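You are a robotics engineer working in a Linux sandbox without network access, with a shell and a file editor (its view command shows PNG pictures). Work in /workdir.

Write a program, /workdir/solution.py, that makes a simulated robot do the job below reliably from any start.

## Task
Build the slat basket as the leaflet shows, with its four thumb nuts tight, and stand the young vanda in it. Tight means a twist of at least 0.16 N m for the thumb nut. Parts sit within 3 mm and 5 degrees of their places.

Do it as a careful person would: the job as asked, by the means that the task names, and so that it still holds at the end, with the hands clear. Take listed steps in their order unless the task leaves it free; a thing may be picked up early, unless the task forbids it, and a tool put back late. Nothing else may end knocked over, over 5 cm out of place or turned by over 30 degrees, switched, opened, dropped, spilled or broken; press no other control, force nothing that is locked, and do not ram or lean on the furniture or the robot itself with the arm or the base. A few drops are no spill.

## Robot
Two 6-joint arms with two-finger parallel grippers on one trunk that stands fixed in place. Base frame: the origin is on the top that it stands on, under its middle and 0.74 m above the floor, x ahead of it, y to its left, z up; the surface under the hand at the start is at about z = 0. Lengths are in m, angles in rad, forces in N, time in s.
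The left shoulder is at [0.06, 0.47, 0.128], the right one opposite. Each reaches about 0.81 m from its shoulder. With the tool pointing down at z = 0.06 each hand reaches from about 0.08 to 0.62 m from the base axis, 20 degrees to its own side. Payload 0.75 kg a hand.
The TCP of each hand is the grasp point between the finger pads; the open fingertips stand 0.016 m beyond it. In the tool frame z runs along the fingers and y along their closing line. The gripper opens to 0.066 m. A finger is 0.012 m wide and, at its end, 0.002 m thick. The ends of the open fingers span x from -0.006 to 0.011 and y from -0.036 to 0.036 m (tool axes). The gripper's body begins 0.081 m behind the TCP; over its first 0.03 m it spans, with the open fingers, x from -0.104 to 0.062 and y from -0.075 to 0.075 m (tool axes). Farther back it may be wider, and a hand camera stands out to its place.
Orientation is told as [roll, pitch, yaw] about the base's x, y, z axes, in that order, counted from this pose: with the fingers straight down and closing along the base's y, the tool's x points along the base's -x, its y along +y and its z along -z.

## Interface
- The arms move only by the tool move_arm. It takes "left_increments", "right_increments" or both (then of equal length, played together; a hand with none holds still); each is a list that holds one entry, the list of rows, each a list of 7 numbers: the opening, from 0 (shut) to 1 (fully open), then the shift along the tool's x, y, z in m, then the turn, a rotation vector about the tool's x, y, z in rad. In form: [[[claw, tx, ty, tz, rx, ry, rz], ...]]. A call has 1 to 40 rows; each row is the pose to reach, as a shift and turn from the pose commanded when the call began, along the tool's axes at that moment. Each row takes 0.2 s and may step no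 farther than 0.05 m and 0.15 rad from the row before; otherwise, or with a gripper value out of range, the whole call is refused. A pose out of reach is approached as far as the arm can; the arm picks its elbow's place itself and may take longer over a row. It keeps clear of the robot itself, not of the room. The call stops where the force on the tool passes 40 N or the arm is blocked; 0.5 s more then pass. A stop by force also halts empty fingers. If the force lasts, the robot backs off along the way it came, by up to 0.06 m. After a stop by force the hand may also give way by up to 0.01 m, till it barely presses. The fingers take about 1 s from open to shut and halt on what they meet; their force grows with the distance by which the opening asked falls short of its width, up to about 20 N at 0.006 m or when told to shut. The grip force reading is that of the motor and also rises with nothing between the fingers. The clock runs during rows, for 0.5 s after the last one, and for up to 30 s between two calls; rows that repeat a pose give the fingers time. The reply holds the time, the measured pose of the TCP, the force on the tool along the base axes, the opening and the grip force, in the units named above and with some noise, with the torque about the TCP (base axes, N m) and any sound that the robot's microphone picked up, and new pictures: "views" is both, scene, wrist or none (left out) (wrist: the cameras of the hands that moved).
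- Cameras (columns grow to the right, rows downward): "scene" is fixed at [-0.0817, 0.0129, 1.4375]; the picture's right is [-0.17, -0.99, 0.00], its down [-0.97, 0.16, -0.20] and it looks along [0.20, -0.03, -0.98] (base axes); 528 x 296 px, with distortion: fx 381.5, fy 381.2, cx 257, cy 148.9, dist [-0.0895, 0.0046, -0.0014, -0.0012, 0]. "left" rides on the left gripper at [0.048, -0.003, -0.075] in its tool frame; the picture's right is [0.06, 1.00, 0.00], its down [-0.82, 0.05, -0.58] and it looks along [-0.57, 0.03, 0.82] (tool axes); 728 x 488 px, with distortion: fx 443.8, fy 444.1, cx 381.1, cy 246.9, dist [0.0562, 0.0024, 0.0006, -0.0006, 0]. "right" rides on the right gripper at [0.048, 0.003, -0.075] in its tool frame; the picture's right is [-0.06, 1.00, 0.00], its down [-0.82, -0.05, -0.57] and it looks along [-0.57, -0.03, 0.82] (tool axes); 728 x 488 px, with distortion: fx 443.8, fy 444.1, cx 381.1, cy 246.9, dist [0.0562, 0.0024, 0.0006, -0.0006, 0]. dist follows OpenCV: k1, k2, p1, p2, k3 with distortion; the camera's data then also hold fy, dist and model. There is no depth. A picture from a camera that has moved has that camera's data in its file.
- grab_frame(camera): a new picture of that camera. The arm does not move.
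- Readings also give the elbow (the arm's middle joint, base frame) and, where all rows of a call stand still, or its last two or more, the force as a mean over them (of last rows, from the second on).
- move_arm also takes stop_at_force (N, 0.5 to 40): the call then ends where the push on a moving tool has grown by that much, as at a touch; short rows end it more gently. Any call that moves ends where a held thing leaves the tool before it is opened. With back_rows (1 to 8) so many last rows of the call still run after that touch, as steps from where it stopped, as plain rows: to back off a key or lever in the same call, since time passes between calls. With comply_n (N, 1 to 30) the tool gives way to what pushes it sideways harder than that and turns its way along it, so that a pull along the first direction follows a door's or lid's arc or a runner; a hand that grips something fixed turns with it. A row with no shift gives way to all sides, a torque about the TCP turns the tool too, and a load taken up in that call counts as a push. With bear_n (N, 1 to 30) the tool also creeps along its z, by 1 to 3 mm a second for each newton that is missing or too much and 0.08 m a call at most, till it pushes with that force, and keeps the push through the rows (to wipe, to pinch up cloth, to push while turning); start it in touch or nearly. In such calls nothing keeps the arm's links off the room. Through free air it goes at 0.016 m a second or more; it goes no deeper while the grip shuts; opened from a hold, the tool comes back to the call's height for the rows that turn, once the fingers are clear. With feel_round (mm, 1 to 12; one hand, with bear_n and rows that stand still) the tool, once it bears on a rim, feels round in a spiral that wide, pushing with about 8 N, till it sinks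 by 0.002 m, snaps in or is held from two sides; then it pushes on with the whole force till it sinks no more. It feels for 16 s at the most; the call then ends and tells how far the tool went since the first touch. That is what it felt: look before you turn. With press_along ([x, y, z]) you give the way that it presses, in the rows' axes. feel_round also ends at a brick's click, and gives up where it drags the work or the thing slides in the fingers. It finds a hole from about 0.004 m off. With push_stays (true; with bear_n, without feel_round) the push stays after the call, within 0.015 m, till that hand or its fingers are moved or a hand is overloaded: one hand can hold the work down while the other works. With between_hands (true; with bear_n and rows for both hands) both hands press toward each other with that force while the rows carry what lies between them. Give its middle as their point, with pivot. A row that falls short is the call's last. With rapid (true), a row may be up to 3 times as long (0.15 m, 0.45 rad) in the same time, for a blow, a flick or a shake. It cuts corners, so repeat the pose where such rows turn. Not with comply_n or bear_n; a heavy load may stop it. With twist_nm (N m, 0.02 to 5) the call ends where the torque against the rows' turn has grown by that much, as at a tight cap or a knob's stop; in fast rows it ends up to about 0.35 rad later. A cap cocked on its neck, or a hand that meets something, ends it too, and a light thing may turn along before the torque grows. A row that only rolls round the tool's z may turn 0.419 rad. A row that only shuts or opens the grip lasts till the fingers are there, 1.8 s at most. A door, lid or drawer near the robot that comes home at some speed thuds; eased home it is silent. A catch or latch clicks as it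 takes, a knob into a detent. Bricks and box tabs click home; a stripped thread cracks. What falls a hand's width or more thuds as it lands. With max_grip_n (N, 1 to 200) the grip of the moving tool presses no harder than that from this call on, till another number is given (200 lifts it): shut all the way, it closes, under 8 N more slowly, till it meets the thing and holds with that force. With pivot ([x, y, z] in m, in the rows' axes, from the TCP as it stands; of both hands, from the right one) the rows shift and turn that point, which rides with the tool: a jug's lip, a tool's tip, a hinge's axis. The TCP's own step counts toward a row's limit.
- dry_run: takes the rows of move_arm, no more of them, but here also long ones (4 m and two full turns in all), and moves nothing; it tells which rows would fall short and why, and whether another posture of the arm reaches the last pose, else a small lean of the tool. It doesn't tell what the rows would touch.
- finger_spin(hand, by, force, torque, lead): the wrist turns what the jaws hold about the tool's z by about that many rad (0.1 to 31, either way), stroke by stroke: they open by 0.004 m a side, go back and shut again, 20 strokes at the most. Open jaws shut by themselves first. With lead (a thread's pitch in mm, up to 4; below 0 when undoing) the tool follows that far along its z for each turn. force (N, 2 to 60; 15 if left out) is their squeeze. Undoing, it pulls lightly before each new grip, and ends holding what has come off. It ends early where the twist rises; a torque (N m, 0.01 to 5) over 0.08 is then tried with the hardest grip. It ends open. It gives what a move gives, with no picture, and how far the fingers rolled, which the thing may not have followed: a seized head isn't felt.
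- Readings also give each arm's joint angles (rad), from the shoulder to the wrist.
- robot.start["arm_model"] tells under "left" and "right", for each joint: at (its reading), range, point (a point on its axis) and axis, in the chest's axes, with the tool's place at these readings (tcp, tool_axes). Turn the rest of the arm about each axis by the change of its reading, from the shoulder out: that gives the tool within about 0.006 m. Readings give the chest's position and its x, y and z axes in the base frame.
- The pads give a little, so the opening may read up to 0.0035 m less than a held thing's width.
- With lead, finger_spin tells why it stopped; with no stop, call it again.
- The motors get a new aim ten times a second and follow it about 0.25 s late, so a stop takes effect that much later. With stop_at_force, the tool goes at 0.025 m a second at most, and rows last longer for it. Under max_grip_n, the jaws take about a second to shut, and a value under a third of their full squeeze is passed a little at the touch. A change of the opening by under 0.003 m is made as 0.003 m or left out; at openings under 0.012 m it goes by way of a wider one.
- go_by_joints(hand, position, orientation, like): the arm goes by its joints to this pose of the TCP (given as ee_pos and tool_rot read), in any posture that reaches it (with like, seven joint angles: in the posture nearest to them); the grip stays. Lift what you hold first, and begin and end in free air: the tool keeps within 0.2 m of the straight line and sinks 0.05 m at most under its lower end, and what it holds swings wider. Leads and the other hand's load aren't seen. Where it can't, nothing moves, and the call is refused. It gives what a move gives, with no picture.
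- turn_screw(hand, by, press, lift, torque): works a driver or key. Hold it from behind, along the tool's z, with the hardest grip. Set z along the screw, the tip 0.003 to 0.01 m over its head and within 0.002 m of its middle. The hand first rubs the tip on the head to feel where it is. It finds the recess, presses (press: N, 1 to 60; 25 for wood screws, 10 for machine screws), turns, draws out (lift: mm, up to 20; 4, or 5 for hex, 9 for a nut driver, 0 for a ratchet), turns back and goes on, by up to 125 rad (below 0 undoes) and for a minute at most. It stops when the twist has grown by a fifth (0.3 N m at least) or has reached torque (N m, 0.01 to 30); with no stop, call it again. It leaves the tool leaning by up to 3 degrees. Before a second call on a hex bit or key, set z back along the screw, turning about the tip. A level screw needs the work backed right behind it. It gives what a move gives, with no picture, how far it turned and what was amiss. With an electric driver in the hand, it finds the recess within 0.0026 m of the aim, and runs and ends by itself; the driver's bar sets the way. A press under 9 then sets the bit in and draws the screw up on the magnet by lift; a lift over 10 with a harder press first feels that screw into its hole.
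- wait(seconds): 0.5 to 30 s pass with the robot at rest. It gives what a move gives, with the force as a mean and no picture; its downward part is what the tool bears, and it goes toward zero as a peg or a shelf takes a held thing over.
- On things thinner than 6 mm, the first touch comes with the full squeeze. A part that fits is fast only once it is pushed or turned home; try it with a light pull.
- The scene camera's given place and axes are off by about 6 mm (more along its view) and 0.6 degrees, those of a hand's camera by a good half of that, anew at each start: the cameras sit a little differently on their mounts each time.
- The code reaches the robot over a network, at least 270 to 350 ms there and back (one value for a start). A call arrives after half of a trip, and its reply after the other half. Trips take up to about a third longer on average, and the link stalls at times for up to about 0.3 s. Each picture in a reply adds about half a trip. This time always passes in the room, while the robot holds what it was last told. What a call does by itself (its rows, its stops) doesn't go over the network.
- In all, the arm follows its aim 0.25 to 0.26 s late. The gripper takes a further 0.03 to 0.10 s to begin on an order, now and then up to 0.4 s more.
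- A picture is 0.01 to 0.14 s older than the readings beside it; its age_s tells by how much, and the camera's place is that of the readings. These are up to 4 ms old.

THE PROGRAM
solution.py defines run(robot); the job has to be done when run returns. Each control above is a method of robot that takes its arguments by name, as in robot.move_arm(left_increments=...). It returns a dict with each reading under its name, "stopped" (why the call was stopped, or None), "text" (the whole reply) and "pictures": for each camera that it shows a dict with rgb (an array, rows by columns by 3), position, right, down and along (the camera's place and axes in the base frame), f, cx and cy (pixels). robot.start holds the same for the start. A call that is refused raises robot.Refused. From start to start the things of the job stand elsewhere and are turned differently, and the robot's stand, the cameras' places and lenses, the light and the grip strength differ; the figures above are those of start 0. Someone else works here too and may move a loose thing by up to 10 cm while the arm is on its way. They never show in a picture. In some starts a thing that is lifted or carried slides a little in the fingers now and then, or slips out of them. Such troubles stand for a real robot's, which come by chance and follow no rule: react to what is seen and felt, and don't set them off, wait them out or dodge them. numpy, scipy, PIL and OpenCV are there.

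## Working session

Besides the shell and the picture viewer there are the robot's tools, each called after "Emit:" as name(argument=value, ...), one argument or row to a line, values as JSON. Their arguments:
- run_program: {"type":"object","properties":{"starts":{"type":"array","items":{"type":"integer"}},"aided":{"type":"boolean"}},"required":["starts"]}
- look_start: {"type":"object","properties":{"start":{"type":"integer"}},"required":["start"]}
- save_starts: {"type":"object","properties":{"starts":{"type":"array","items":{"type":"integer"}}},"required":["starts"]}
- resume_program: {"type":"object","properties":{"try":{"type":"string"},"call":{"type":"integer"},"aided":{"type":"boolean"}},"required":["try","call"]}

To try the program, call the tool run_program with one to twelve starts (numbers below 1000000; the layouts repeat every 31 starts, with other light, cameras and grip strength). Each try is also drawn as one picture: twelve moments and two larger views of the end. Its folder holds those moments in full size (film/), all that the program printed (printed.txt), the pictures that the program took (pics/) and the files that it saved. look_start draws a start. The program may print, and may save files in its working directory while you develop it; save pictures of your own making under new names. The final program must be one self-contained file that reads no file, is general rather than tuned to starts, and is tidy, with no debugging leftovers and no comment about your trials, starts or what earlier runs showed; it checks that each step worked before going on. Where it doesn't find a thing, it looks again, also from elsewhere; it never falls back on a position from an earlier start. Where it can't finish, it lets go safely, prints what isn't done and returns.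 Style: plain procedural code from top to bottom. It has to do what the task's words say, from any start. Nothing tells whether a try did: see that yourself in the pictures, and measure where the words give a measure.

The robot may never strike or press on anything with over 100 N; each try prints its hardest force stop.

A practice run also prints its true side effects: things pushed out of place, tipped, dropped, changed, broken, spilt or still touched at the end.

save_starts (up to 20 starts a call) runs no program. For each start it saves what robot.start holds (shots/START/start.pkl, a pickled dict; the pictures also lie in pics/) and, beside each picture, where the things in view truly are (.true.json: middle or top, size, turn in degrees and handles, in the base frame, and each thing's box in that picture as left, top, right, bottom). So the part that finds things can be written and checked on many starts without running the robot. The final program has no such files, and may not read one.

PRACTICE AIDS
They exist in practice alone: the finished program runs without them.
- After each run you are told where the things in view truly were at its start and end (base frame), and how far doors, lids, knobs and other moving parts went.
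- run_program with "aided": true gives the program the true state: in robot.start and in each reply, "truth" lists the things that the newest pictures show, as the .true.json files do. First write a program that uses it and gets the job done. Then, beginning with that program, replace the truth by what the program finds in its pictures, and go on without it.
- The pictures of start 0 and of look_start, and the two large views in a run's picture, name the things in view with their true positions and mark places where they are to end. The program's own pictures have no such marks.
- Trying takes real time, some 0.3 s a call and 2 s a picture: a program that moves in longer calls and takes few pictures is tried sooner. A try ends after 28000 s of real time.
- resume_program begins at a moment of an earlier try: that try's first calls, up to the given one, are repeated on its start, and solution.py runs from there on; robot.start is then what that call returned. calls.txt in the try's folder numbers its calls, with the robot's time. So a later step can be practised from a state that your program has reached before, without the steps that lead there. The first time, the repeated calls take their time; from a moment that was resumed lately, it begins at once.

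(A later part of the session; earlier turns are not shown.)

```bash
cd /workdir; cat dev/m_move.py dev/m_find.py
```

```text
from m_plan import *

# ---------------------------------------------------------------- moving an arm

START_SAG = np.array([0., -.012, -.008, 0., 0., 0.])
START_PLAY = np.array([.0025, .012, .009, .003, .004, .004])


def new_arm(side):
    return Record(side=side, q=None, command=None, edge=np.zeros(6), sag=START_SAG.copy(), play=START_PLAY.copy(),
                  opening=FULL_OPEN, width=FULL_OPEN, force=np.zeros(3), load=None, parked=False, view=None)


def take_readings(job, reply):
    for arm in job.arms.values():
        arm.q = solve_joints(arm.side, read_pose(reply, arm.side))
        arm.width, arm.force = reply[arm.side + '_grip_width'], np.array(reply[arm.side + '_force'])
        if arm.side in reply.get('pictures', {}):
            arm.view = hand_view(job, reply, arm.side)
    return reply


def play_rows(job, arm, commands, **options):
    """Sends joint commands, one for each row, as increments of the tool."""
    origin = inverse(forward(arm.side, arm.command))
    rows = [[arm.opening / FULL_OPEN, *map(float, pose_twist(origin @ T))] for T in forward(arm.side, np.array(commands))]
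    options[arm.side + '_increments'] = [rows]
    reply = take_readings(job, job.robot.move_arm(**options))
    arm.command, arm.parked = commands[-1], False
    if reply['stopped']:
        log('STOPPED', reply['stopped'])  #D
        forget_command(arm)
    return reply


def forget_command(arm):
    arm.command, arm.edge = arm.q + arm.sag, np.zeros(6)


def fix_command(job, arm, q):
    """A short move by joints makes the commanded pose known exactly."""
    T = forward(arm.side, q + arm.sag)
    rpy = Rotation.from_matrix((T @ DOWN)[:3, :3]).as_euler('xyz')
    take_readings(job, job.robot.go_by_joints(hand=arm.side, position=T[:3, 3].tolist(), orientation=rpy.tolist()))
    arm.command, arm.edge = q + arm.sag, np.zeros(6)


def spaced(side, path, step):
    """Resamples a joint path into rows no longer than step, easing in and out."""
    fine = np.vstack([np.linspace(a, b, 12, endpoint=False) for a, b in zip(path, path[1:])] + [path[-1]])
    T = forward(side, fine)
    spin = Rotation.from_matrix((inverse(T[:-1]) @ T[1:])[:, :3, :3]).magnitude()
    length = np.r_[0, np.cumsum(np.maximum(norm(np.diff(T[:, :3, 3], axis=0)) / step, spin / min(.105, 4 * step)) + 1e-9)]
    count = int(length[-1] + 1.9) if length[-1] > .5 else 1
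    pace = np.ones(count)
    pace[[0, -1]] = .5
    marks = np.cumsum(pace) / pace.sum() * length[-1]
    return np.stack([np.interp(marks, length, fine[:, j]) for j in range(6)], 1)


def follow(job, arm, path, step=.032, look=False, free=True, **options):
    """Takes the arm's readings along a joint path, leading each joint by its friction."""
    rows = spaced(arm.side, np.vstack([arm.q, path]), step)
    parts = np.array_split(rows, (len(rows) + 33) // 34)
    for part in parts:
        last = part is parts[-1]
        commands, before, begin = [], arm.q, arm.q
        for q in part:
            arm.edge = np.clip(arm.edge + (q - before) / .0006, -1, 1)
            commands.append(q + arm.sag + arm.edge * arm.play)
            before = q
        reply = play_rows(job, arm, commands + commands[-1:] * (last + (last and look)), views='wrist' if look and last else 'none', **options)
        if reply['stopped']:
            return False
        if free and last:
            miss = np.clip(part[-1] - arm.q, -.02, .02) * (np.abs(arm.edge) == 1)
            arm.sag += .5 * miss
            arm.play = np.clip(arm.play + .12 * miss * arm.edge * (np.abs(part[-1] - begin) > .004), .5 * START_PLAY, 2 * START_PLAY)
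    return True


def nudge(job, arm, change, rows=1, **options):
    """Changes only some joints; the commands of the others stay as they are."""
    edge = np.where(change == 0, arm.edge, np.sign(change))
    taken_up = arm.command + (edge - arm.edge) * arm.play
    commands, arm.edge = list(np.linspace(taken_up, taken_up + change, rows + 1)[1:]), edge
    return not play_rows(job, arm, commands + commands[-1:], views='none', **options)['stopped']


def set_opening(job, arm, opening, look=False):
    arm.opening = opening
    play_rows(job, arm, [arm.command] * (2 + look), views='wrist' if look else 'none')


def take_picture(job, arm):
    play_rows(job, arm, [arm.command], views='wrist')


def tool_pose(job, arm):
    return true_pose(job, arm.side, arm.q)


def straight(job, arm, T, step=.012, **options):
    """Moves the tool along a straight line to the true pose T."""
    now = tool_pose(job, arm)
    spin = pose_twist(inverse(now) @ T)[3:]
    poses = np.array([shift(*(s * (T - now)[:3, 3])) @ now @ twist_pose(np.r_[0, 0, 0, s * spin]) for s in np.linspace(0, 1, 7)[1:]])
    path = joints_for(job, arm.side, poses)
    path = path[np.isfinite(path).all(1)]
    return len(path) > 0 and follow(job, arm, path, step, **options)


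def travel(job, arm, goal, look=False, floor=0., opening=None):
    arm.opening = opening or arm.opening
    path = route(job, arm, goal, floor)
    if path is None:  #D
        log('NO ROUTE', arm.side, goal)  #D
    return path is not None and follow(job, arm, path, look=look)


def park(job, arm):
    if not arm.parked:
        arm.parked = travel(job, arm, park_joints(arm.side), floor=ABOVE_ALL * (not job.surveyed))


def park_joints(side):
    return solve_joints(side, hand_pose(.3, .36 if side == 'left' else -.36, .33, 0, -.2))
from m_move import *

# ---------------------------------------------------------------- finding loose things by their holes

TABLE_CORNER, TABLE_CELLS = np.array([-.12, -.68]), (840, 1360)    # a top view with 1 mm cells


def top_pixels(view, camera, z):
    rows, columns = TABLE_CELLS
    x, y = np.meshgrid(np.arange(3.5, rows, 8), np.arange(3.5, columns, 8), indexing='ij')
    points = np.dstack([x / 1000 + TABLE_CORNER[0], y / 1000 + TABLE_CORNER[1], np.full(x.shape, z)])
    seen = carry(inverse(camera), points)
    pixels = np.where((seen[..., 2:] > .3 * norm(seen)[..., None]) & (norm(seen)[..., None] < 2 * camera[2, 3]), project(view, seen), -1e4)
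    return cv2.resize(pixels.astype(np.float32), (columns, rows))


def table_grey(job, views):
    x, y = np.mgrid[.05:.46:.008, -.45:.45:.008]
    colours = []
    for view in views:
        pixels = project(view, carry(inverse(camera_of(job, view)), np.dstack([x, y, 0 * x])))
        colours.append(sample(view.rgb, pixels)[in_sight(view, pixels)])
    return np.median(np.vstack(colours), 0)


def holes_in(view, camera):
    """Pixels of spots that are darker than all round them and about as large as the parts' holes."""
    pixels = top_pixels(view, camera, .01)
    free = cv2.erode(cv2.remap((~view.masked).astype(np.uint8), pixels, None, cv2.INTER_NEAREST), np.ones((11, 11), np.uint8))
    x, y, w, h = cv2.boundingRect(free)
    if min(w, h) < 20:
        return np.zeros((0, 2))
    pixels, free = pixels[y:y + h, x:x + w], free[y:y + h, x:x + w]
    light = cv2.GaussianBlur(np.log(sample(view.rgb[..., 0].astype(np.float32), pixels) + 12), (0, 0), 1)
    around = [np.roll(light, (round(5 * np.cos(a)), round(5 * np.sin(a))), (0, 1)) for a in np.arange(12) * np.pi / 6]
    depth = cv2.GaussianBlur((np.min(around, 0) + np.mean(around, 0)) / 2 - light, (0, 0), 1)
    rows, columns = np.nonzero((depth == cv2.dilate(depth, np.ones((9, 9), np.uint8))) & (depth > .09) & (np.min(around, 0) - light > .07) & (free > 0))
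    found = []
    for k in np.argsort(-depth[rows, columns])[:40]:
        window = np.s_[max(rows[k] - 3, 0):rows[k] + 4, max(columns[k] - 3, 0):columns[k] + 4]
        weight = np.maximum(depth[window] - .3 * depth[rows[k], columns[k]], 0)
        found.append((pixels[window] * weight[..., None]).sum((0, 1)) / weight.sum())
    return np.reshape(found, (-1, 2))


def colour_kind(job, view, T, points):
    """What the colour at these points of a body is like: pale wood or brass, dark wood, or no colour at all."""
    pixels = project(view, carry(T, points))
    pixels = pixels[in_sight(view, pixels, 1)]
    if len(pixels) < 4:
        return None
    red, green, blue = np.median(sample(view.rgb, pixels), 0) / job.grey[view.side] + .02
    if red - blue < .17 * red:
        return 'plain'
    return 'pale' if green - blue > .4 * (red - blue) else 'dark'


BAR_MIDDLE = np.c_[np.r_[-.07, -.068, np.linspace(-.052, -.032, 8), np.linspace(.032, .052, 8), .068, .07], np.zeros(20)]
NUT_FACE = .007 * np.c_[np.cos(np.arange(12) * np.pi / 6), np.sin(np.arange(12) * np.pi / 6)]
FACES = {'pale': (BAR_MIDDLE, SLAT_TALL, ('pale',)), 'dark': (BAR_MIDDLE, SLAT_TALL, ('dark',)),
         'strap': (BAR_MIDDLE, STRAP_TALL, ('plain',)), 'nut': (NUT_FACE, NUT_TALL, ('plain', 'pale'))}


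def looks_like(job, view, T, kind):
    points, z, colours = FACES[kind]
    return colour_kind(job, view, T, np.c_[points, np.full(len(points), z)]) in colours


def bar_from_hole(view, camera, hole, z):
    """The pose of the bar with this hole at one end whose long edges show best."""
    spot = on_plane(camera, pixel_rays(view, hole), z)
    poses = flat_pose(spot[0], spot[1], np.radians(np.arange(0, 360, 1.))) @ shift(x=PITCH)
    along = np.linspace(-.072, .072, 30)
    lines = [np.c_[along, np.full(30, sign * y), np.full(30, z)] for sign in (-1, 1) for y in (.006, .01)]
    lines += [np.c_[np.full(30, x), along / 14, np.full(30, z)] for x in (-.073, -.078)]
    pixels = project(view, carry(inverse(camera) @ poses, np.vstack(lines)))
    colour, seen = sample(view.lab, pixels).reshape(360, 3, 2, 30, 3), in_sight(view, pixels).reshape(360, 3, 2, 30).all(2)
    contrast = np.sqrt(norm(colour[:, :, 0] - colour[:, :, 1])) * seen
    inner = np.sqrt(norm(colour[:, 0, 0] - colour[:, 1, 0])) * seen[:, 0] * seen[:, 1]
    score = ((contrast.sum(2) / (seen.sum(2) + 3)) @ [1, 1, .5] - inner.sum(1) / (seen[:, 0].sum(1) + 3)) * (seen[:, :2].sum((1, 2)) > 14)
    return poses[np.argmax(score)]


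def body_spread(*sizes):
    return np.diag(sizes) ** 2.


def convincing(job, view, fit, kind):
    share, support = {'nut': (.6, .85), 'strap': (.3, .6)}.get(kind, (.22, .68))
    return bool(fit) and fit.support > support and fit.count > share * len(SHAPES[kind][0]) and looks_like(job, view, fit.T, kind)


def candidates(job, view, holes):
    """Slats, straps and nuts that fit the picture round these holes, best first."""
    camera, found = camera_of(job, view), []
    for hole in holes:
        spot = on_plane(camera, pixel_rays(view, hole), NUT_TALL)
        colour = colour_kind(job, view, inverse(camera), spot + np.c_[.8 * NUT_FACE, np.zeros(12)])
        for kind in [kind for kind, face in FACES.items() if colour in face[2]]:
            T = flat_pose(spot[0], spot[1], 0) if kind == 'nut' else bar_from_hole(view, camera, hole, FACES[kind][1])
            fit = fit_edges(view, SHAPES[kind], inverse(camera) @ T, body_spread(.002, .002, .002, .01, .01, .03), reach=5)
            if convincing(job, view, fit, kind) and abs((camera @ fit.T)[2, 3]) < .008:
                found.append((kind, fit))
    kept = []
    for kind, fit in sorted(found, key=lambda item: -item[1].support * item[1].count):
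        if not any(overlap(camera @ fit.T, kind, camera @ other.T, sort) for sort, other in kept):
            kept.append((kind, fit))
    return kept


def spine(T, kind):
    return carry(T, np.c_[np.linspace(-.065, .065, 14) * (kind != 'nut'), np.zeros((14, 2))])[:, :2]


def overlap(A, kind, B, sort):
    return norm(spine(A, kind)[:, None] - spine(B, sort)).min() < .013


def base_guesses(job, view):
    """The likeliest poses of the bare base, by matching its outline in a top view of the picture."""
    pixels = top_pixels(view, camera_of(job, view), .02)[1::3, 1::3]
    red, green, blue = np.moveaxis(sample(view.rgb, pixels) / job.grey[view.side], -1, 0)
    wooden = np.clip((red - blue) / (red + .02) / .15 - 1.3, -1, 1)
    wooden = (np.where(green - blue > .35 * (red - blue), wooden, -1) * in_sight(view, pixels)).astype(np.float32)
    grid = np.dstack([*np.mgrid[-38:39, -38:39] * .003, np.zeros((77, 77))])
    yaws, scores = np.radians(np.arange(-90, 90, 4)), []
    for yaw in yaws:
        x, y = np.abs(np.moveaxis(carry(turn(2, -yaw), grid), -1, 0))[:2]
        wood = ((x < .075) & (np.abs(y - PITCH) < .009)) | ((x < .037) & (y < .075))
        pattern = np.where(wood, 1 + 2. * (x > .04), -.8 * ((x < .088) & (y < .088)))
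        scores.append(cv2.filter2D(wooden, -1, pattern.astype(np.float32)))
    scores, guesses = np.array(scores), []
    for _ in range(4):
        k, row, column = np.unravel_index(np.argmax(scores), scores.shape)
        guesses.append(flat_pose(*(TABLE_CORNER + np.array([row, column]) * .003 + .001), yaws[k]))
        scores[np.abs(wrap(yaws - yaws[k], np.pi)) < .3, max(row - 8, 0):row + 9, max(column - 8, 0):column + 9] = -1e9
    return guesses


def search_fit(view, shape, start, spread, tries, enough=.85, screens=()):
    """The best of several fits begun at poses scattered round start."""
    best, scatter = None, np.random.default_rng(0).multivariate_normal(np.zeros(6), spread, tries)
    for k in range(tries):
        fit = fit_edges(view, shape, start @ twist_pose(scatter[k] * (k > 0)), spread, screens, 16)
        fit = fit and fit_edges(view, shape, fit.T, spread, screens, 6)
        if fit and (best is None or fit.support > best.support):
            best = fit
        if best and best.support > enough:
            break
    return best


def find_base(job, view):
    for T in base_guesses(job, view)[:2]:
        fit = search_fit(view, BASE, inverse(camera_of(job, view)) @ T, body_spread(.004, .004, .012, .04, .04, .04), 25)
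        if fit and fit.count > 300 and fit.support > .75:
            return fit
    return None


def facing_like(job, view, thing, fit):
    """The fit, turned about the vertical as far as the thing's symmetry allows, to match the thing's known yaw."""
    angle = yaw_of(pose_of(job, thing)) - yaw_of(camera_of(job, view) @ fit.T)
    spin = turn(2, angle if thing.kind == 'nut' else angle - wrap(angle, np.pi))
    A = adjoint(inverse(spin))
    return Record(**{**vars(fit), 'T': fit.T @ spin, 'offset': A @ fit.offset, 'cover': A @ fit.cover @ A.T})


def inside_basket(job, T):
    return np.abs((inverse(pose_of(job, job.base)) @ T)[:2, 3]).max() < .072


def basket_screens(job, T):
    """What the basket, at T in the camera's frame, hides."""
    return [(BASE[1], T)] + [(SHAPES[kind][1], T @ seat) for kind, seat in job.placed if kind != 'nut']


def note_things(job, view):
    """Enters the loose parts that the picture shows, and counts against those that it should show and doesn't."""
    (camera, motion), sightings, absent = camera_motion(job, view), [], []
    eye, screens = camera[:3, 3], basket_screens(job, inverse(camera) @ pose_of(job, job.base))
    for thing in loose_parts(job):
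        T, _, _, spread = expected(job, camera, motion, thing)
        line = np.c_[spine(pose_of(job, thing), thing.kind), np.full(14, .01)]
        shown = in_sight(view, project(view, carry(inverse(camera), line)), 12) & (norm(line - eye) < 1.8 * eye[2])
        shown[shown] = ~blocked_sight(job, eye, line[shown], [thing])
        if shown.mean() > .4:
            fit = fit_edges(view, SHAPES[thing.kind], T, 4 * spread + body_spread(.001, .001, .0005, .005, .005, .01), screens, reach=7)
            if convincing(job, view, fit, thing.kind) and (thing.kind == 'nut' or fit.matched[np.abs(fit.points[:, 0]) > .056].sum() > 14):
                sightings.append((thing, fit))
            elif shown.all():
                absent.append(thing)
    holes = holes_in(view, camera)
    spots = on_plane(camera, pixel_rays(view, holes), .012)
    known = np.vstack([np.full((1, 2), 9.)] + [spine(camera @ fit.T, thing.kind) for thing, fit in sightings])
    fresh = (norm(spots[:, None, :2] - known).min(1) > .014) & ~blocked_sight(job, eye, spots, loose_parts(job))
    for kind, fit in candidates(job, view, holes[fresh]):
        T = camera @ fit.T
        if not inside_basket(job, T) and not any(overlap(T, kind, camera @ other.T, thing.kind) for thing, other in sightings):
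            same = [thing for thing in job.things if thing.kind == kind and norm((pose_of(job, thing) - T)[:2, 3]) < .016]
            thing = same[0] if same else add_thing(job, kind, T)
            sightings.append((thing, facing_like(job, view, thing, fit)))
    learn(job, view, sightings)
    found = [thing for thing, _ in sightings]
    for thing in loose_parts(job):
        if not among(thing, found):
            thing.missed += among(thing, absent)
            covered = any(overlap(pose_of(job, thing), thing.kind, pose_of(job, other), other.kind) for other in found if other.kind != 'nut')
            if thing.missed > (thing.seen > 1) or covered:
                log('forget', thing.kind, thing.name, thing.seen, covered, pose_of(job, thing)[:2, 3] * 1000)  #D
                drop_thing(job, thing)
    return found


def loose_parts(job):
    return [thing for thing in job.things if thing.kind in FACES]


def find_leaflet(job, view):
    """The middle of the leaflet's lower edge, counted from the base: there the table gives way to a bright sheet."""
    x, y = np.mgrid[.1:.36:.003, -.39:.39:.003]
    light = np.log(sample(view.lab[..., 0], project(view, carry(inverse(view.camera) @ job.room, np.dstack([x, y, 0 * x])))) + 5)
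    rise = np.clip(np.roll(light, -2, 0) - np.roll(light, 2, 0), 0, .15)[2:-25].astype(np.float32)
    aside = np.abs(np.arange(-85, 86)[None] * .003)
    score = cv2.filter2D(rise, -1, np.where(aside < LEAFLET_HALF_WIDTH, 1, -1).astype(np.float32))
    row, column = np.unravel_index(np.argmax(score * (np.abs(y[0]) < .13)), score.shape)
    return np.array([x[row + 2, 0], y[0, column]])


def green_of(job, view):
    red, green, blue = np.moveaxis(cv2.GaussianBlur(view.rgb / job.grey[view.side], (0, 0), 1), -1, 0)
    return np.clip((green - np.maximum(red, blue)) / (green + .06) / .08 - 1.5, -1, 1).astype(np.float32)


def green_votes(job, views, points, blur=0):
    """For each point, how green the pictures are there, summed over those that show it."""
    votes = np.zeros(points.shape[:-1])
    for view in views:
        if not hasattr(view, 'green'):
            view.green = green_of(job, view)
        seen = carry(inverse(camera_of(job, view)), points)
        pixels = project(view, seen)
        votes += sample(cv2.GaussianBlur(view.green, (0, 0), blur) if blur else view.green, pixels) * (in_sight(view, pixels) & (seen[..., 2] > .05))
    return votes


def find_vanda(job, views):
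    """The pose of the vanda from its green stem over the root ball and its fan of leaves; None if the pictures don't agree on one."""
    x, y = np.mgrid[-.1:.7:.006, -.66:.66:.006]
    for span, blur in ((.012, 0), (0, 4)):
        stem = np.mean([green_votes(job, views, np.dstack([x, y, z + 0 * x]), blur) for z in np.linspace(.062, .13, 6)], 0)
        ball = green_votes(job, views, np.dstack([x, y, .02 + 0 * x]), blur)
        best = np.argmax(stem - .3 * np.maximum(ball, 0))
        spot, sure = (x.flat[best], y.flat[best]), stem.flat[best]
        x, y = np.mgrid[-span:span:25j, -span:span:25j] + np.reshape(spot, (2, 1, 1))
    poses = flat_pose(*spot, np.radians(np.arange(180)))
    fan = np.array([[r * np.sin(a), 0, .115 + r * np.cos(a)] for r in (.045, .06, .075) for a in np.linspace(-1, 1, 15)])
    return poses[np.argmax(green_votes(job, views, carry(poses, fan), 3).sum(1))] if sure > .9 else None
```

```bash
cd /workdir; cat dev/m_look.py dev/m_job.py dev/dbg.py dev/rec.py dev/ds.py
```

```text
from m_find import *

# ---------------------------------------------------------------- looking about

KIT = {'pale': 8, 'dark': 4, 'strap': 2, 'nut': 4, 'vanda': 1}


def free_hand(job, arm):
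    """Gets the other arm out of the way."""
    if not other_arm(job, arm).load:
        park(job, other_arm(job, arm))


def shown_points(job, arm, poses, points, farthest):
    cameras = poses @ camera_mount(arm.side, job.mean[ARM_SLOT[arm.side]])
    seen = carry(inverse(cameras), points)
    return in_sight(job.open_view[arm.side], project(arm.view, seen), 22) & (norm(seen) < farthest) & (seen[..., 2] > .05)


def look_at(job, arm, points, distance, weights=None, leans=(-.55, .1), unlike=(), least=.3, floor=0., haste=.05):
    """Takes a picture from where the open hand's camera shows most of the points; tells which those are."""
    weights, count = np.full(len(points), 1 / len(points)) if weights is None else weights, 900
    poses = hand_pose(0., 0., 0., job.dice.uniform(-np.pi, np.pi, count), job.dice.uniform(*leans, count), job.dice.uniform(-.25, .25, count))
    ray = pixel_rays(arm.view, arm.view.centre * job.dice.uniform([.9, .4], [1.1, 1.1], (count, 2)))
    aim = np.einsum('nij,nj->ni', poses[:, :3, :3], carry(MOUNT[arm.side], distance * ray / norm(ray)[:, None]))
    near = weights * np.exp(-np.maximum(norm(points[:, :2] - SHOULDER[arm.side][:2]), .55) / .05)
    poses[:, :3, 3] = points[job.dice.choice(len(points), count, p=near / near.sum())] - aim
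    q = joints_for(job, arm.side, poses)
    poses, q = poses[joint_room(q) > .1], q[joint_room(q) > .1]
    shown = shown_points(job, arm, poses, points, 1.4 * distance)
    alike = sum(np.exp(-norm(poses[:, :3, 0] - T[:3, 0]) ** 2) + np.exp(-norm((poses[:, :3, 3] - T[:3, 3]) / .12) ** 2) for T in unlike)
    score = shown @ weights - .4 * alike - haste * np.abs(q - arm.q) @ [2, 2, 2, 1, 1, 1]
    balls, solids = room_balls(job), hand_solids(FULL_OPEN)
    for k in np.argsort(-score):
        if shown[k] @ weights > least and clearance(job, arm.side, q[k], solids, balls, floor)[0] > TRAVEL_GAP:
            free_hand(job, arm)
            if travel(job, arm, q[k], True, floor, FULL_OPEN):
                return shown[k]
    return None


def meet_base(job):
    """Finds the base and the leaflet, and gauges both arms on the base."""
    scene = scene_view(job.robot.grab_frame(camera='scene')['pictures']['scene'])
    job.grey['scene'] = table_grey(job, [scene])
    job.base = add_thing(job, 'base', np.eye(4))
    for guess in base_guesses(job, scene):
        put_thing(job, job.base, guess)
        job.room = shift(*guess[:2, 3])
        job.leaflet = find_leaflet(job, scene)
        job.leaflet_balls = leaflet_balls(job.room @ shift(*job.leaflet))
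        log('leaflet', job.leaflet * 1000, 'base', guess[:2, 3] * 1000)  #D
        fits = [base_looks(job, arm) for arm in job.arms.values()]
        if all(fits):
            prior = job.cover.copy()
            for view, fit in 3 * (fits[0] + fits[1]):
                job.cover = prior.copy() if fit is fits[0][0][1] else job.cover
                learn(job, view, [(job.base, facing_like(job, view, job.base, fit))])
            job.room = shift(*job.mean[job.base.slot][:2])
            job.leaflet_balls = leaflet_balls(job.room @ shift(*job.leaflet))
            log('base', job.mean[job.base.slot] * 1000, *[np.degrees(job.mean[ARM_SLOT[s]][:6]) for s in SIDES])  #D
            return True
    return False


def base_looks(job, arm):
    poses, views, fits = [], [], []
    while len(fits) < 3 and len(poses) < len(fits) + 3:
        if look_at(job, arm, carry(pose_of(job, job.base), BASE[0][::9, :3]), .38, leans=(-.5, .3), unlike=poses, floor=ABOVE_ALL) is None:
            break
        poses, views = poses + [tool_pose(job, arm)], views + [arm.view]
        learn_mount(job, arm.view)
        job.grey[arm.side] = table_grey(job, views)
        hide_fingers(job, arm.view)
        fit = find_base(job, arm.view)
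        log('base look', arm.side, *(fit and (fit.count, fit.support) or ()))  #D
        fits += [(arm.view, fit)] * bool(fit)
    return fits


def missing(job):
    """The kinds of which fewer have been found than the job still needs."""
    return [kind for kind, count in KIT.items() if sum(thing.kind == kind for thing in job.things) + sum(sort == kind for sort, _ in job.placed) < count]


def table_cells(job):
    x, y = np.mgrid[-.08:.7:.03, -.63:.64:.03]
    cells = np.c_[x.ravel(), y.ravel(), np.full(x.size, .01)]
    inner = carry(inverse(job.room), cells)
    reach = np.min([norm(cells[:, :2] - at[:2]) for at in SHOULDER.values()], 0)
    balls = np.vstack([FIXTURES, job.leaflet_balls])
    free = (norm(cells[:, None] - balls[:, :3]) > balls[:, 3] + .02).all(1) & ((inner[:, 0] < job.leaflet[0]) | (np.abs(inner[:, 1] - job.leaflet[1]) > LEAFLET_HALF_WIDTH))
    return cells[free & (reach < .66) & (np.abs(inner[:, 1]) < ROOM_HALF_WIDTH - .05) & (inner[:, 0] < .28) & (np.abs(inner[:, :2]).max(1) > .08)]


def survey(job, rounds=3):
    """Looks over the whole table, and again from elsewhere while something is missing."""
    cells, views = table_cells(job), []
    need = np.ones(len(cells))
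    for again in range(rounds):
        for arm in sorted(job.arms.values(), key=lambda arm: arm.parked):
            own = norm(cells[:, :2] - SHOULDER[arm.side][:2]) < norm(cells[:, :2] - SHOULDER[other_arm(job, arm).side][:2]) + .05
            for _ in range(8):
                shown = look_at(job, arm, cells, .44, (need + 1e-6) * own / 100, least=.14, floor=ABOVE_ALL, haste=.012)
                if shown is None:
                    break
                need[shown] *= .12
                views.append(arm.view)
                note_things(job, arm.view)
                if again and not missing(job):
                    return True
        if 'vanda' in missing(job):
            meet_vanda(job, views)
        log('survey', len(views), [(kind, [thing.seen for thing in job.things if thing.kind == kind]) for kind in KIT])  #D
        job.surveyed = True
        if not missing(job):
            return True
        need = np.sqrt(need)
    return False


def meet_vanda(job, views):
    """Places the vanda from these pictures and from closer ones all round it."""
    T, poses = find_vanda(job, views), []
    while T is not None and len(poses) < 3:
        arm = min(job.arms.values(), key=lambda arm: norm(SHOULDER[arm.side] - T[:3, 3]))
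        points = carry(T, BALLS['vanda'][:, :3])
        if look_at(job, arm, points, .3, leans=(-.4, .5), unlike=poses, floor=ABOVE_ALL) is None:
            break
        poses, views = poses + [tool_pose(job, arm)], views + [arm.view]
        T = find_vanda(job, views)
        log('vanda', *(T is not None and (T[:2, 3] * 1000, np.degrees(yaw_of(T))) or ()))  #D
    if T is not None:
        job.things = [thing for thing in job.things if thing is job.base or thing.kind != 'vanda' and (thing.seen > 2 or norm((pose_of(job, thing) - T)[:2, 3]) > .07)]
        add_thing(job, 'vanda', T)
    return T is not None


def basket_fit(job, view, screens=(), doubt=1.):
    """Fits the base where it is expected, with the parts on it hiding some of its edges."""
    T, _, _, spread = expected(job, *camera_motion(job, view), job.base)
    spread = 4 * spread + doubt * body_spread(.0005, .0005, .0003, .002, .002, .004)
    fit = search_fit(view, BASE, T, spread, 1 + 8 * (doubt > 1), .75, basket_screens(job, T)[1:] + list(screens))
    log('basket fit', *(fit and (fit.count, fit.support, pose_twist(inverse(T) @ fit.T) * 1000) or ()))  #D
    return fit if fit and fit.count > 60 and fit.support > .65 else None


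def base_may_have_moved(job, by):
    job.cover[job.base.slot, job.base.slot] += np.diag([by, by, 8 * by]) ** 2


def check_basket(job, arm, focus=None):
    """Looks at the basket till its base has been fitted."""
    poses = []
    for doubt in (2, 30, 300):
        points = carry(pose_of(job, job.base), BASE[0][::12, :3] if focus is None else np.vstack([BASE[0][::24, :3], focus]))
        if look_at(job, arm, points, .27, unlike=poses, leans=(-.55, .2), haste=.12) is None:
            return False
        poses.append(tool_pose(job, arm))
        fit = basket_fit(job, arm.view, doubt=doubt)
        if fit and fit.count > 200:
            learn(job, arm.view, [(job.base, fit)])
            return True
    return False
from m_part import *

# ---------------------------------------------------------------- the job

LAYERS = ('dark', 'pale', 'pale', 'dark', 'pale', 'pale', 'strap')


def layer_seats(layer):
    """The two seats of a layer in the base's frame; the layers cross each other."""
    return [turn(2, np.pi / 2 * (layer % 2 == 0 and LAYERS[layer] != 'strap')) @ shift(0, y, SLAT_TALL * (layer + 1)) for y in (-PITCH, PITCH)]


def begin(robot):
    job = Record(robot=robot, arms={side: new_arm(side) for side in SIDES}, things=[], names=0, placed=[], grey={}, surveyed=False,
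                 dice=np.random.default_rng(1))
    job.mean, job.cover = new_belief()
    take_readings(job, robot.start)
    for arm in job.arms.values():
        forget_command(arm)
        follow(job, arm, [arm.q + [0, -.17, 0, 0, .17, 0], park_joints(arm.side) + [0, -.03, 0, 0, .03, 0]], free=False, look=True)
        fix_command(job, arm, park_joints(arm.side))
        arm.parked = True
    job.open_view = {side: arm.view for side, arm in job.arms.items()}
    return job


def set_bar(job, kind, seat):
    for _ in range(6):
        if kind in missing(job):
            survey(job)
        plan = plan_part(job, kind, seat)
        if plan is None:
            plan = plan_handover(job, kind, seat)
            log('handover', plan and (plan.arm.side, plan.thing.name, plan.cost, plan.spot[:2, 3] * 1000))  #D
            if plan is None:
                return False
            if take(job, plan.arm, plan.thing, plan.end, plan.grip):
                put_down(job, plan.arm, plan.spot)
            continue
        arm = plan.arm
        log('PLAN', kind, len(job.placed), arm.side, plan.thing.name, plan.cost, 'grip', plan.grip[:3, 3] * 1000, 'lean', plan.grip[0, 2], 'drop', plan.drop * 1000)  #D
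        if take(job, arm, plan.thing, plan.end, plan.grip) and thread_on(job, arm, plan.seat, plan.drop):
            job.placed.append((kind, seat))
            return seated(job, arm, kind, seat)
        if arm.load:
            return False
    return False


def build(job):
    while len(job.placed) < 2 * len(LAYERS):
        layer = len(job.placed) // 2
        checkpoint(job, f'p{len(job.placed)}')  #D
        if len(job.placed) >= STOP[0]:  #D
            return  #D
        if not set_bar(job, LAYERS[layer], layer_seats(layer)[len(job.placed) % 2]):
            print('Not done: layer', layer + 1)
            return


STOP = [99]  #D


def run(robot):
    job = begin(robot)
    if meet_base(job):
        survey(job)
        build(job)
import pickle,time,os,numpy as np
np.set_printoptions(suppress=True,linewidth=220,precision=1)
S=dict(robot=None,f=None)
def fmt(a):
    return f'{a:.2f}' if isinstance(a,(float,np.floating)) else str(a)
def log(*a):
    r=S['robot']
    if r is None: print(*map(fmt,a)); return
    if S['f'] is None: S['f']=open('dbg.txt','w')
    print(r.n-1,f"{r.last['t']:.0f}s",*map(fmt,a),file=S['f'],flush=True)
def checkpoint(job,tag):
    r=S['robot']
    if r is None: return
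    rob=job.robot; job.robot=None; views={s:a.view for s,a in job.arms.items()}
    pickle.dump(job,open(f'job_{r.n-1:04d}_{tag}.pkl','wb')); job.robot=rob
    log('CHECKPOINT',tag,'cpu',round(time.process_time()))
def picture(name,im):
    import cv2; r=S['robot']
    cv2.imwrite(f'dbg_{r.n-1 if r else 0:04d}_{name}.jpg',im[...,::-1])
def resume(robot,run,call):
    """loads the checkpoint of that call"""
    import glob; from rec import Rec
    robot=Rec(robot); robot.n=call+1; S['robot']=robot
    job=pickle.load(open(glob.glob(f'/workdir/runs/{run}/job_{call:04d}_*.pkl')[0],'rb')); job.robot=robot
    return job
import pickle,time,os
class Rec:
    """records all calls and replies"""
    def __init__(s,robot):
        s._r=robot; s.start=robot.start; s.Refused=robot.Refused; s.f=open('log.pkl','wb'); s.n=0; s.put('start',{},robot.start); s.t0=time.time(); s.last=robot.start
    def put(s,name,kw,r): pickle.dump((name,kw,r),s.f); s.f.flush(); s.n+=1
    def __getattr__(s,name):
        def call(**kw):
            r=getattr(s._r,name)(**kw); s.put(name,kw,r); s.last=r if 't' in r else s.last; return r
        return call
def load(run):
    L=[]
    with open(os.path.join('/workdir/runs',run,'log.pkl'),'rb') as f:
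        while True:
            try: L.append(pickle.load(f))
            except (EOFError,pickle.UnpicklingError): return L
# sheet of debug pictures: ds.py run out pattern...
import sys,glob,cv2; sys.path.insert(0,'/workdir/dev')
from sheet import sheet
fs=[f for p in sys.argv[3:] for f in sorted(glob.glob(f'/workdir/runs/{sys.argv[1]}/dbg_*{p}*.jpg'))]
ims=[cv2.imread(f)[...,::-1].copy() for f in fs]
sheet(ims,2 if len(ims)<=4 else 3,f'/workdir/tmp/{sys.argv[2]}.png',labels=[f.split('dbg_')[1][:-4] for f in fs],scale=1 if len(ims)<=4 else .7)
```

```bash
cd /workdir; cat dev/m_part.py; cat tmp/mock.py
```

```text
from m_look import *

# ---------------------------------------------------------------- taking a part and putting it down

GRIP_WIDTH = {'pale': .016, 'dark': .016, 'strap': .004, 'nut': .023, 'vanda': .012}
SPARE_OPENING = .013
HOLES = np.array([[-PITCH, 0, 0], [PITCH, 0, 0]])
HOVER = .045


def bar_grips(kind, seating=True):
    """TCP poses in a slat's or a strap's frame, the camera looking along it, and what each costs; for seating a hole has to be in view."""
    offsets, extra, best = ([.018, 0, -.018], [0, 1, 1], -.12) if kind == 'strap' else ([.024, .034, .01, -.01, -.03, .046, -.048], [0, .6, 1, 1.2, 2, 2, 3], -.05)
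    offset, lean = (a.ravel() for a in np.meshgrid(offsets, best + np.array([0, -.1, .1, -.2, .2, -.3, .3, -.42, .45, -.55, .6])))
    z = .054 if kind == 'strap' else .003 + FINGERTIP * np.cos(lean) + np.maximum(.0085 * np.sin(lean), -.002 * np.sin(lean))
    grips = hand_pose(-offset, 0., z, 0., lean)
    holes = carry(inverse(grips @ MOUNT['left']), HOLES + [0, 0, FACES[kind][1]])
    shown = (np.abs(holes[..., 1]) < .5 * holes[..., 2])[:, :1 if kind == 'strap' else 2]
    cost = 3 * np.abs(lean - best) + np.tile(extra, 11) + seating * (.8 * ~shown[:, 0] + .4 * ~shown[:, -1])
    if not seating:
        swayed = [shift(z=.002) @ grips[::2] @ shift(z=FINGERTIP) @ turn(0, sway) @ shift(z=-FINGERTIP) for sway in (-.16, .16)]
        return np.vstack([grips, *swayed]), np.r_[cost, cost[::2] + 2, cost[::2] + 2]
    keep = (shown.any(1) | (kind == 'strap')) & (np.abs(offset) < .04)
    return grips[keep], cost[keep]


def strain(job, arm, poses, lifts, opening, skip=(), gap=.002):
    """What it costs to have the tool at each pose and at these heights over it; inf where it can't."""
    q = joints_for(job, arm.side, shift(z=np.array(lifts))[:, None] @ poses)
    room = joint_room(q).min(0)
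    cost, able = np.full(len(poses), np.inf), room > .06
    if able.any():
        gaps = clearance(job, arm.side, q[:, able].reshape(-1, 6), hand_solids(opening), room_balls(job, skip), -.01).reshape(len(lifts), -1).min(0)
        cost[able] = np.where(gaps > gap, 4 * np.maximum(.35 - room[able], 0) + 100 * np.maximum(.008 - gaps, 0), np.inf)
    return cost


def both_ways(T):
    return [T, T @ turn(2, np.pi)]


def taking_costs(job, arm, T, kind, grips, skip=()):
    """Costs of the grips on a part at T, for either end of it."""
    return np.array([strain(job, arm, way @ grips, (0, HOVER / 2, HOVER), GRIP_WIDTH[kind] + SPARE_OPENING, skip) for way in both_ways(T)])


def seating_costs(job, arm, seat, kind, grips):
    """Costs of the grips for lowering a part down the rods, for either way round, and how far short of its seat it is let go."""
    opening, top = GRIP_WIDTH[kind] + .008, ROD_TOP + .02 - seat[2, 3]
    drops = np.array([0, .004, .008, .012]) if seat[2, 3] < .05 else np.zeros(1)
    costs = np.array([[strain(job, arm, pose_of(job, job.base) @ way @ grips, np.linspace(drop, top, 5), opening, gap=.003) + 100 * drop
                       for way in both_ways(seat)] for drop in drops])
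    return costs.min(0), drops[costs.argmin(0)]


def plan_part(job, kind, seat):
    """The cheapest way to bring a part of this kind to its seat with one arm."""
    grips, extra = bar_grips(kind)
    plans = []
    for arm in job.arms.values():
        seating, drops = seating_costs(job, arm, seat, kind, grips)
        nearer = norm(SHOULDER[arm.side] - job.room[:3, 3]) < norm(SHOULDER[other_arm(job, arm).side] - job.room[:3, 3])
        for thing in [thing for thing in job.things if thing.kind == kind and np.isfinite(seating).any()]:
            cost = taking_costs(job, arm, pose_of(job, thing), kind, grips, [thing])[:, None] + seating + extra
            end, way, k = np.unravel_index(np.argmin(cost), cost.shape)
            handy = norm(SHOULDER[other_arm(job, arm).side] - pose_of(job, thing)[:3, 3]) < .56
            plans.append(Record(cost=cost[end, way, k] + .5 * nearer + .5 * handy + thing.tries, arm=arm, thing=thing, end=turn(2, end * np.pi),
                                grip=grips[k], seat=both_ways(seat)[way], drop=drops[way, k]))
    return min([plan for plan in plans if np.isfinite(plan.cost)], key=lambda plan: plan.cost, default=None)


def plan_handover(job, kind, seat):
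    """A part, the arm that can take it and a free place for it from where the other arm can bring it to its seat."""
    (grips, extra), (loose, more) = bar_grips(kind), bar_grips(kind, False)
    for second in sorted(job.arms.values(), key=lambda arm: norm(SHOULDER[arm.side] - job.room[:3, 3])):
        first, seating = other_arm(job, second), seating_costs(job, second, seat, kind, grips)[0].min(0) + extra
        things = [thing for thing in job.things if thing.kind == kind]
        taking = np.array([taking_costs(job, first, pose_of(job, thing), kind, loose, [thing]) + more + thing.tries for thing in things])
        plans = []
        for spot in free_spots(job, kind) if np.isfinite(seating).any() and np.isfinite(taking).any() else []:
            onward = (taking_costs(job, second, spot, kind, grips) + seating).min()
            cost = taking[:, :, None] + taking_costs(job, first, spot, kind, loose) + onward
            n, end, way, k = np.unravel_index(np.argmin(cost), cost.shape)
            if np.isfinite(cost.min()):
                plans.append(Record(cost=cost.min(), arm=first, thing=things[n], end=turn(2, end * np.pi), grip=loose[k], spot=both_ways(spot)[way]))
            if len(plans) > 10:
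                break
        if plans:
            return min(plans, key=lambda plan: plan.cost)
    return None


def free_spots(job, kind):
    """Free places on the table that both arms reach, roomiest first."""
    x, y, yaw = (a.ravel() for a in np.mgrid[.07:.42:.02, -.16:.17:.02, 0:np.pi:np.pi / (1 if kind == 'nut' else 8)])
    poses, balls = flat_pose(x, y, yaw), room_balls(job)
    balls = balls[(balls[:, 2] < .03) & (np.abs(balls[:, 1]) < .3)]
    ends = carry(poses, HOLES * (.01 if kind == 'nut' else 1.15))
    gap = gap_to_segment(ends[:, 0], ends[:, 1], balls) - .01
    reach = np.max([np.hypot(x - at[0], y - at[1]) for at in SHOULDER.values()], 0)
    score = np.minimum(gap, .03) - .3 * np.maximum(reach - .52, 0) + job.dice.uniform(0, .004, len(x))
    return [poses[k] for k in np.argsort(-score) if gap[k] > .012 and not inside_basket(job, poses[k])][:80]


def take(job, arm, thing, end, grip):
    """Grips the part and lifts it; end turns the part's frame to the one that grip is given in."""
    free_hand(job, arm)
    thing.tries += 1
    was = pose_of(job, thing)
    if not travel(job, arm, joints_for(job, arm.side, shift(z=HOVER) @ was @ end @ grip), True, opening=FULL_OPEN):
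        return False
    found = note_things(job, arm.view)
    log('take', arm.side, thing.kind, thing.name, among(thing, found), pose_twist(inverse(was) @ pose_of(job, thing))[[0, 1, 5]] * 1000)  #D
    if not among(thing, found):
        drop_thing(job, thing)
        return False
    T = pose_of(job, thing) @ end @ grip
    arm.opening = GRIP_WIDTH[thing.kind] + SPARE_OPENING
    if not np.isfinite(strain(job, arm, T[None], (0, HOVER / 2), arm.opening, [thing], 0.)[0]) or not lower_to(job, arm, T):
        straight(job, arm, shift(z=HOVER) @ T)
        return False
    set_opening(job, arm, 0.)
    arm.load = Record(kind=thing.kind, pose=inverse(tool_pose(job, arm)) @ pose_of(job, thing) @ end)
    arm.load.pose[1, 3] = 0
    log('gripped', arm.width * 1000)  #D
    drop_thing(job, thing)
    if abs(arm.width + .001 - GRIP_WIDTH[thing.kind]) > .003:
        let_go(job, arm)
        return False
    straight(job, arm, shift(z=HOVER) @ tool_pose(job, arm), look=True)
    return check_load(job, arm)


def lower_to(job, arm, T):
    """Comes down to T in two goes, so that the second starts close above it."""
    for lift in (.022, .008, 0):
        if not straight(job, arm, shift(z=lift) @ T, .012 if lift > .01 else .005, free=lift > 0):
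            return False
    log('lowered', (tool_pose(job, arm) - T)[:3, 3] * 1000)  #D
    return True


def let_go(job, arm, lift=HOVER):
    set_opening(job, arm, min(arm.width + .01, FULL_OPEN))
    arm.load = None
    straight(job, arm, shift(z=lift) @ tool_pose(job, arm), .02)


def check_load(job, arm):
    """Measures how the held part sits in the fingers, from the hand's latest picture."""
    mount, load = camera_mount(arm.side, job.mean[ARM_SLOT[arm.side]]), arm.load
    if arm.width < GRIP_WIDTH[load.kind] - .0036:
        log('LOST', arm.width * 1000)  #D
        arm.load = None
        return False
    fit = search_fit(arm.view, SHAPES[load.kind], inverse(mount) @ load.pose, body_spread(.003, .001, .002, .02, .04, .015), 14, .88)
    log('held', *(fit and (fit.count, fit.support, pose_twist(inverse(load.pose) @ mount @ fit.T) * 1000, np.sqrt(np.diag(fit.spread))[[0, 4]] * 1000) or ()))  #D
    fit and picture('held', overlay(arm.view, fit))  #D
    if not fit or fit.support < .6:
        return False
    load.pose = mount @ fit.T
    return True


def overlay(view, fit):  #D
    im, px = view.rgb.copy(), project(view, carry(fit.T, fit.points))  #D
    for p, m in zip(px, fit.matched):  #D
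        cv2.circle(im, (int(p[0] * 16), int(p[1] * 16)), 20, (0, 255, 255) if m else (255, 0, 255), -1, cv2.LINE_AA, 4)  #D
    return im  #D


def put_down(job, arm, spot):
    kind, T = arm.load.kind, spot @ inverse(arm.load.pose)
    if not travel(job, arm, joints_for(job, arm.side, shift(z=.04) @ T), True) or not check_load(job, arm):
        return False
    lower_to(job, arm, spot @ inverse(arm.load.pose))
    let_go(job, arm)
    add_thing(job, kind, spot).seen = 2
    return True


# ---------------------------------------------------------------- threading a part onto the rods

def holes_of(kind):
    return HOLES[:1] * 0 if kind == 'nut' else HOLES


def shoulder_lever(job, arm):
    return norm((tool_pose(job, arm) @ arm.load.pose)[:2, 3] - SHOULDER[arm.side][:2])


def seat_joints(job, arm, seat, z):
    return joints_for(job, arm.side, shift(z=z - seat[2, 3]) @ pose_of(job, job.base) @ seat @ inverse(arm.load.pose))


def aim_errors(job, arm, seat, q):
    """How the holes miss the rods and how the part is tilted, once the shoulder alone has lowered it to their tips."""
    for _ in range(2):
        T = true_pose(job, arm.side, q) @ arm.load.pose
        q = q + [0, (T[2, 3] - ROD_TOP) / shoulder_lever(job, arm), 0, 0, 0, 0]
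    T, holes = true_pose(job, arm.side, q) @ arm.load.pose, holes_of(arm.load.kind)
    return (carry(T, holes) - carry(pose_of(job, job.base) @ seat, holes))[:, :2].ravel(), T[:2, 2]


def aim(job, arm, seat, tolerance):
    """Trims the joints till the holes are over the rods, with the wrist alone where that tilts the part little."""
    for _ in range(9):
        miss, tilt = aim_errors(job, arm, seat, arm.q)
        log('  aim', miss * 1000, np.degrees(tilt))  #D
        if norm(miss.reshape(-1, 2)).max() < tolerance and norm(tilt) < .03:
            return True
        slopes = [np.concatenate(aim_errors(job, arm, seat, arm.q + d)) - np.r_[miss, tilt] for d in np.eye(6) * 1e-4]
        scale = np.r_[np.full(len(miss), .0002), .012, .012]
        J, error = np.transpose(slopes) * 1e4 / scale[:, None], np.r_[miss, tilt] / scale
        for joints in ([3, 4, 5], [0, 2, 3, 4, 5]):
            change, A = np.zeros(6), J[:, joints]
            change[joints] = -np.linalg.solve(A.T @ A + np.eye(len(joints)) / .04 ** 2, A.T @ error)
            if norm(error + J @ change) < 2:
                break
        change[np.abs(change) < .0008] = 0
        lift = (tool_pose(job, arm) - true_pose(job, arm.side, arm.q + change))[2, 3]
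        change[1] = -lift / shoulder_lever(job, arm) * (lift > .002)
        before = arm.q  #D
        if not nudge(job, arm, change):
            return False
        log('    change', change * 1000, 'got', (arm.q - before) * 1000)  #D
    return False


def load_height(job, arm):
    """The height of the held part's underside at its higher hole."""
    return carry(tool_pose(job, arm) @ arm.load.pose, holes_of(arm.load.kind))[:, 2].max()


def hover_over(job, arm, seat):
    """Brings the held part over the rods and measures it and the basket there."""
    q = seat_joints(job, arm, seat, ROD_TOP)
    q[1] -= .014 / norm(forward(arm.side, q)[:2, 3] - SHOULDER[arm.side][:2])
    if joint_room(q) < 0 or not travel(job, arm, q, True) or not check_load(job, arm):
        return False
    held = inverse(camera_mount(arm.side, job.mean[ARM_SLOT[arm.side]])) @ arm.load.pose
    fit = basket_fit(job, arm.view, [(np.array([[0, 0, .007, .078, .011, .009]]), held)])
    if fit:
        picture('basket', overlay(arm.view, fit))  #D
        learn(job, arm.view, [(job.base, fit)])
    return True


def sink_to(job, arm, z):
    """Lowers the held part by the shoulder alone, making up once or twice for what friction holds back."""
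    for _ in range(3):
        gap = (tool_pose(job, arm) @ arm.load.pose)[2, 3] - z
        if gap > .002:
            before = arm.q[1]  #D
            nudge(job, arm, np.array([0, min(gap, .03 if _ == 0 else .004) / shoulder_lever(job, arm), 0, 0, 0, 0]), int(gap / .004) + 1)
            log('  sink', gap * 1000, 'got', (arm.q[1] - before) * shoulder_lever(job, arm) * 1000, 'lead', (arm.command - arm.q) * 1000, arm.force)  #D
    take_picture(job, arm)


def thread_on(job, arm, seat, drop):
    """Lowers the held slat or strap down the rods to its seat and lets go."""
    for _ in range(4):
        if not hover_over(job, arm, seat):
            return False
        aim(job, arm, seat, .0006)
        sink_to(job, arm, ROD_TOP - .009)
        base_may_have_moved(job, .0005)
        if not check_load(job, arm):
            return False
        log('engage', (load_height(job, arm) - ROD_TOP) * 1000, aim_errors(job, arm, seat, arm.q)[0] * 1000, arm.force)  #D
        if load_height(job, arm) < ROD_TOP - .003:
            for _ in range(2):
                z = (tool_pose(job, arm) @ arm.load.pose)[2, 3]
                if z > seat[2, 3] + drop + .002:
                    follow(job, arm, [seat_joints(job, arm, seat, z) for z in np.linspace(z, seat[2, 3] + drop, 6)[1:]], .007)
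                log('seated', (load_height(job, arm) - seat[2, 3] - drop) * 1000, (tool_pose(job, arm) @ arm.load.pose - pose_of(job, job.base) @ seat)[:2, 3] * 1000, arm.force)  #D
            let_go(job, arm, ROD_TOP + .025 - seat[2, 3] + .03 * (arm.load.kind == 'strap'))
            base_may_have_moved(job, .002)
            return True
        straight(job, arm, shift(z=.02) @ tool_pose(job, arm))
    return False


def seated(job, arm, kind, seat):
    """Whether a new picture shows the part on its seat."""
    if not check_basket(job, arm, carry(seat, SHAPES[kind][0][::8, :3])):
        return False
    T = inverse(camera_of(job, arm.view)) @ pose_of(job, job.base)
    fit = fit_edges(arm.view, SHAPES[kind], T @ seat, body_spread(.001, .001, .002, .01, .02, .01), basket_screens(job, T), reach=8)
    log('verify', *(fit and (fit.count, fit.support, pose_twist(inverse(T @ seat) @ fit.T) * 1000) or ()), 'base', job.mean[job.base.slot] * 1000)  #D
    fit and picture('verify', overlay(arm.view, fit))  #D
    return True
# offline smoke test: perfect kinematics, perception stubbed from truth
import sys; sys.path.insert(0,'/workdir/dev')
import m_job,m_part,m_look,m_move,m_find; from m_job import *; from tu import *
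def mkjob(s):
    job,V=pickle.load(open(f'/workdir/tmp/cal{s}.pkl','rb')); job.dice=np.random.default_rng(0); job.surveyed=True; job.leaflet=np.array([.193,0]); job.leaflet_balls=leaflet_balls(job.room@shift(x=.193))
    tv=[t for t in truth(s) if 'vanda' in t['name']][0]; add_thing(job,'vanda',flat_pose(*tv['centre'][:2],np.radians(tv['yaw'])))
    for W in V:
        for v in W[:6]: note_things(job,v)
    job.arms={sd:new_arm(sd) for sd in SIDES}; job.open_view={}
    for k,(sd,a) in enumerate(job.arms.items()): a.q=park_joints(sd); a.command=a.q+a.sag; a.view=job.open_view[sd]=V[k][0]; a.parked=True
    return job
def fake_rows(job,arm,commands,**o):
    arm.command=commands[-1]; arm.q=arm.command-arm.sag-arm.edge*arm.play; arm.parked=False; job.t+=.2*len(commands)+.9; return {'stopped':None}
m_move.play_rows=fake_rows
if __name__=='__main__':
  for s in map(int,sys.argv[1:]):
    job=mkjob(s); job.t=0; t0=time.time()
    cells=table_cells(job); m_look.note_things=lambda *a:[]; m_look.missing=lambda j:[]; survey(job); print('survey t',job.t,time.time()-t0)
    out=[]
    while len(job.placed)<14:
        n=len(job.placed); kind=LAYERS[n//2]; seat=layer_seats(n//2)[n%2]; t0=time.time()
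        p=plan_part(job,kind,seat)
        if p is None:
            p=plan_handover(job,kind,seat)
            if p is None: out.append('FAIL'); break
            put_thing(job,p.thing,p.spot); out.append(f'H{p.cost:.1f}({time.time()-t0:.0f}s)'); continue
        arm=p.arm; free_hand(job,arm); ok=travel(job,arm,joints_for(job,arm.side,shift(z=HOVER)@pose_of(job,p.thing)@p.end@p.grip),opening=FULL_OPEN)
        drop_thing(job,p.thing); arm.load=Record(kind=kind,pose=inverse(p.grip)); arm.opening=0; arm.width=.016
        q=seat_joints(job,arm,p.seat,ROD_TOP); q[1]-=.028; ok2=travel(job,arm,q); arm.load=None; job.placed.append((kind,seat))
        ok3=look_at(job,arm,carry(pose_of(job,job.base),BASE[0][::12,:3]),.27,haste=.12) is not None
        out.append(f"{arm.side[0]}{p.cost:.1f}/{-p.grip[0,3]*1000:.0f}/{p.grip[0,2]:.2f}/{p.drop*1000:.0f}{'' if ok and ok2 and ok3 else (ok,ok2,ok3)}")
    print(s,*out,'t',round(job.t))
```

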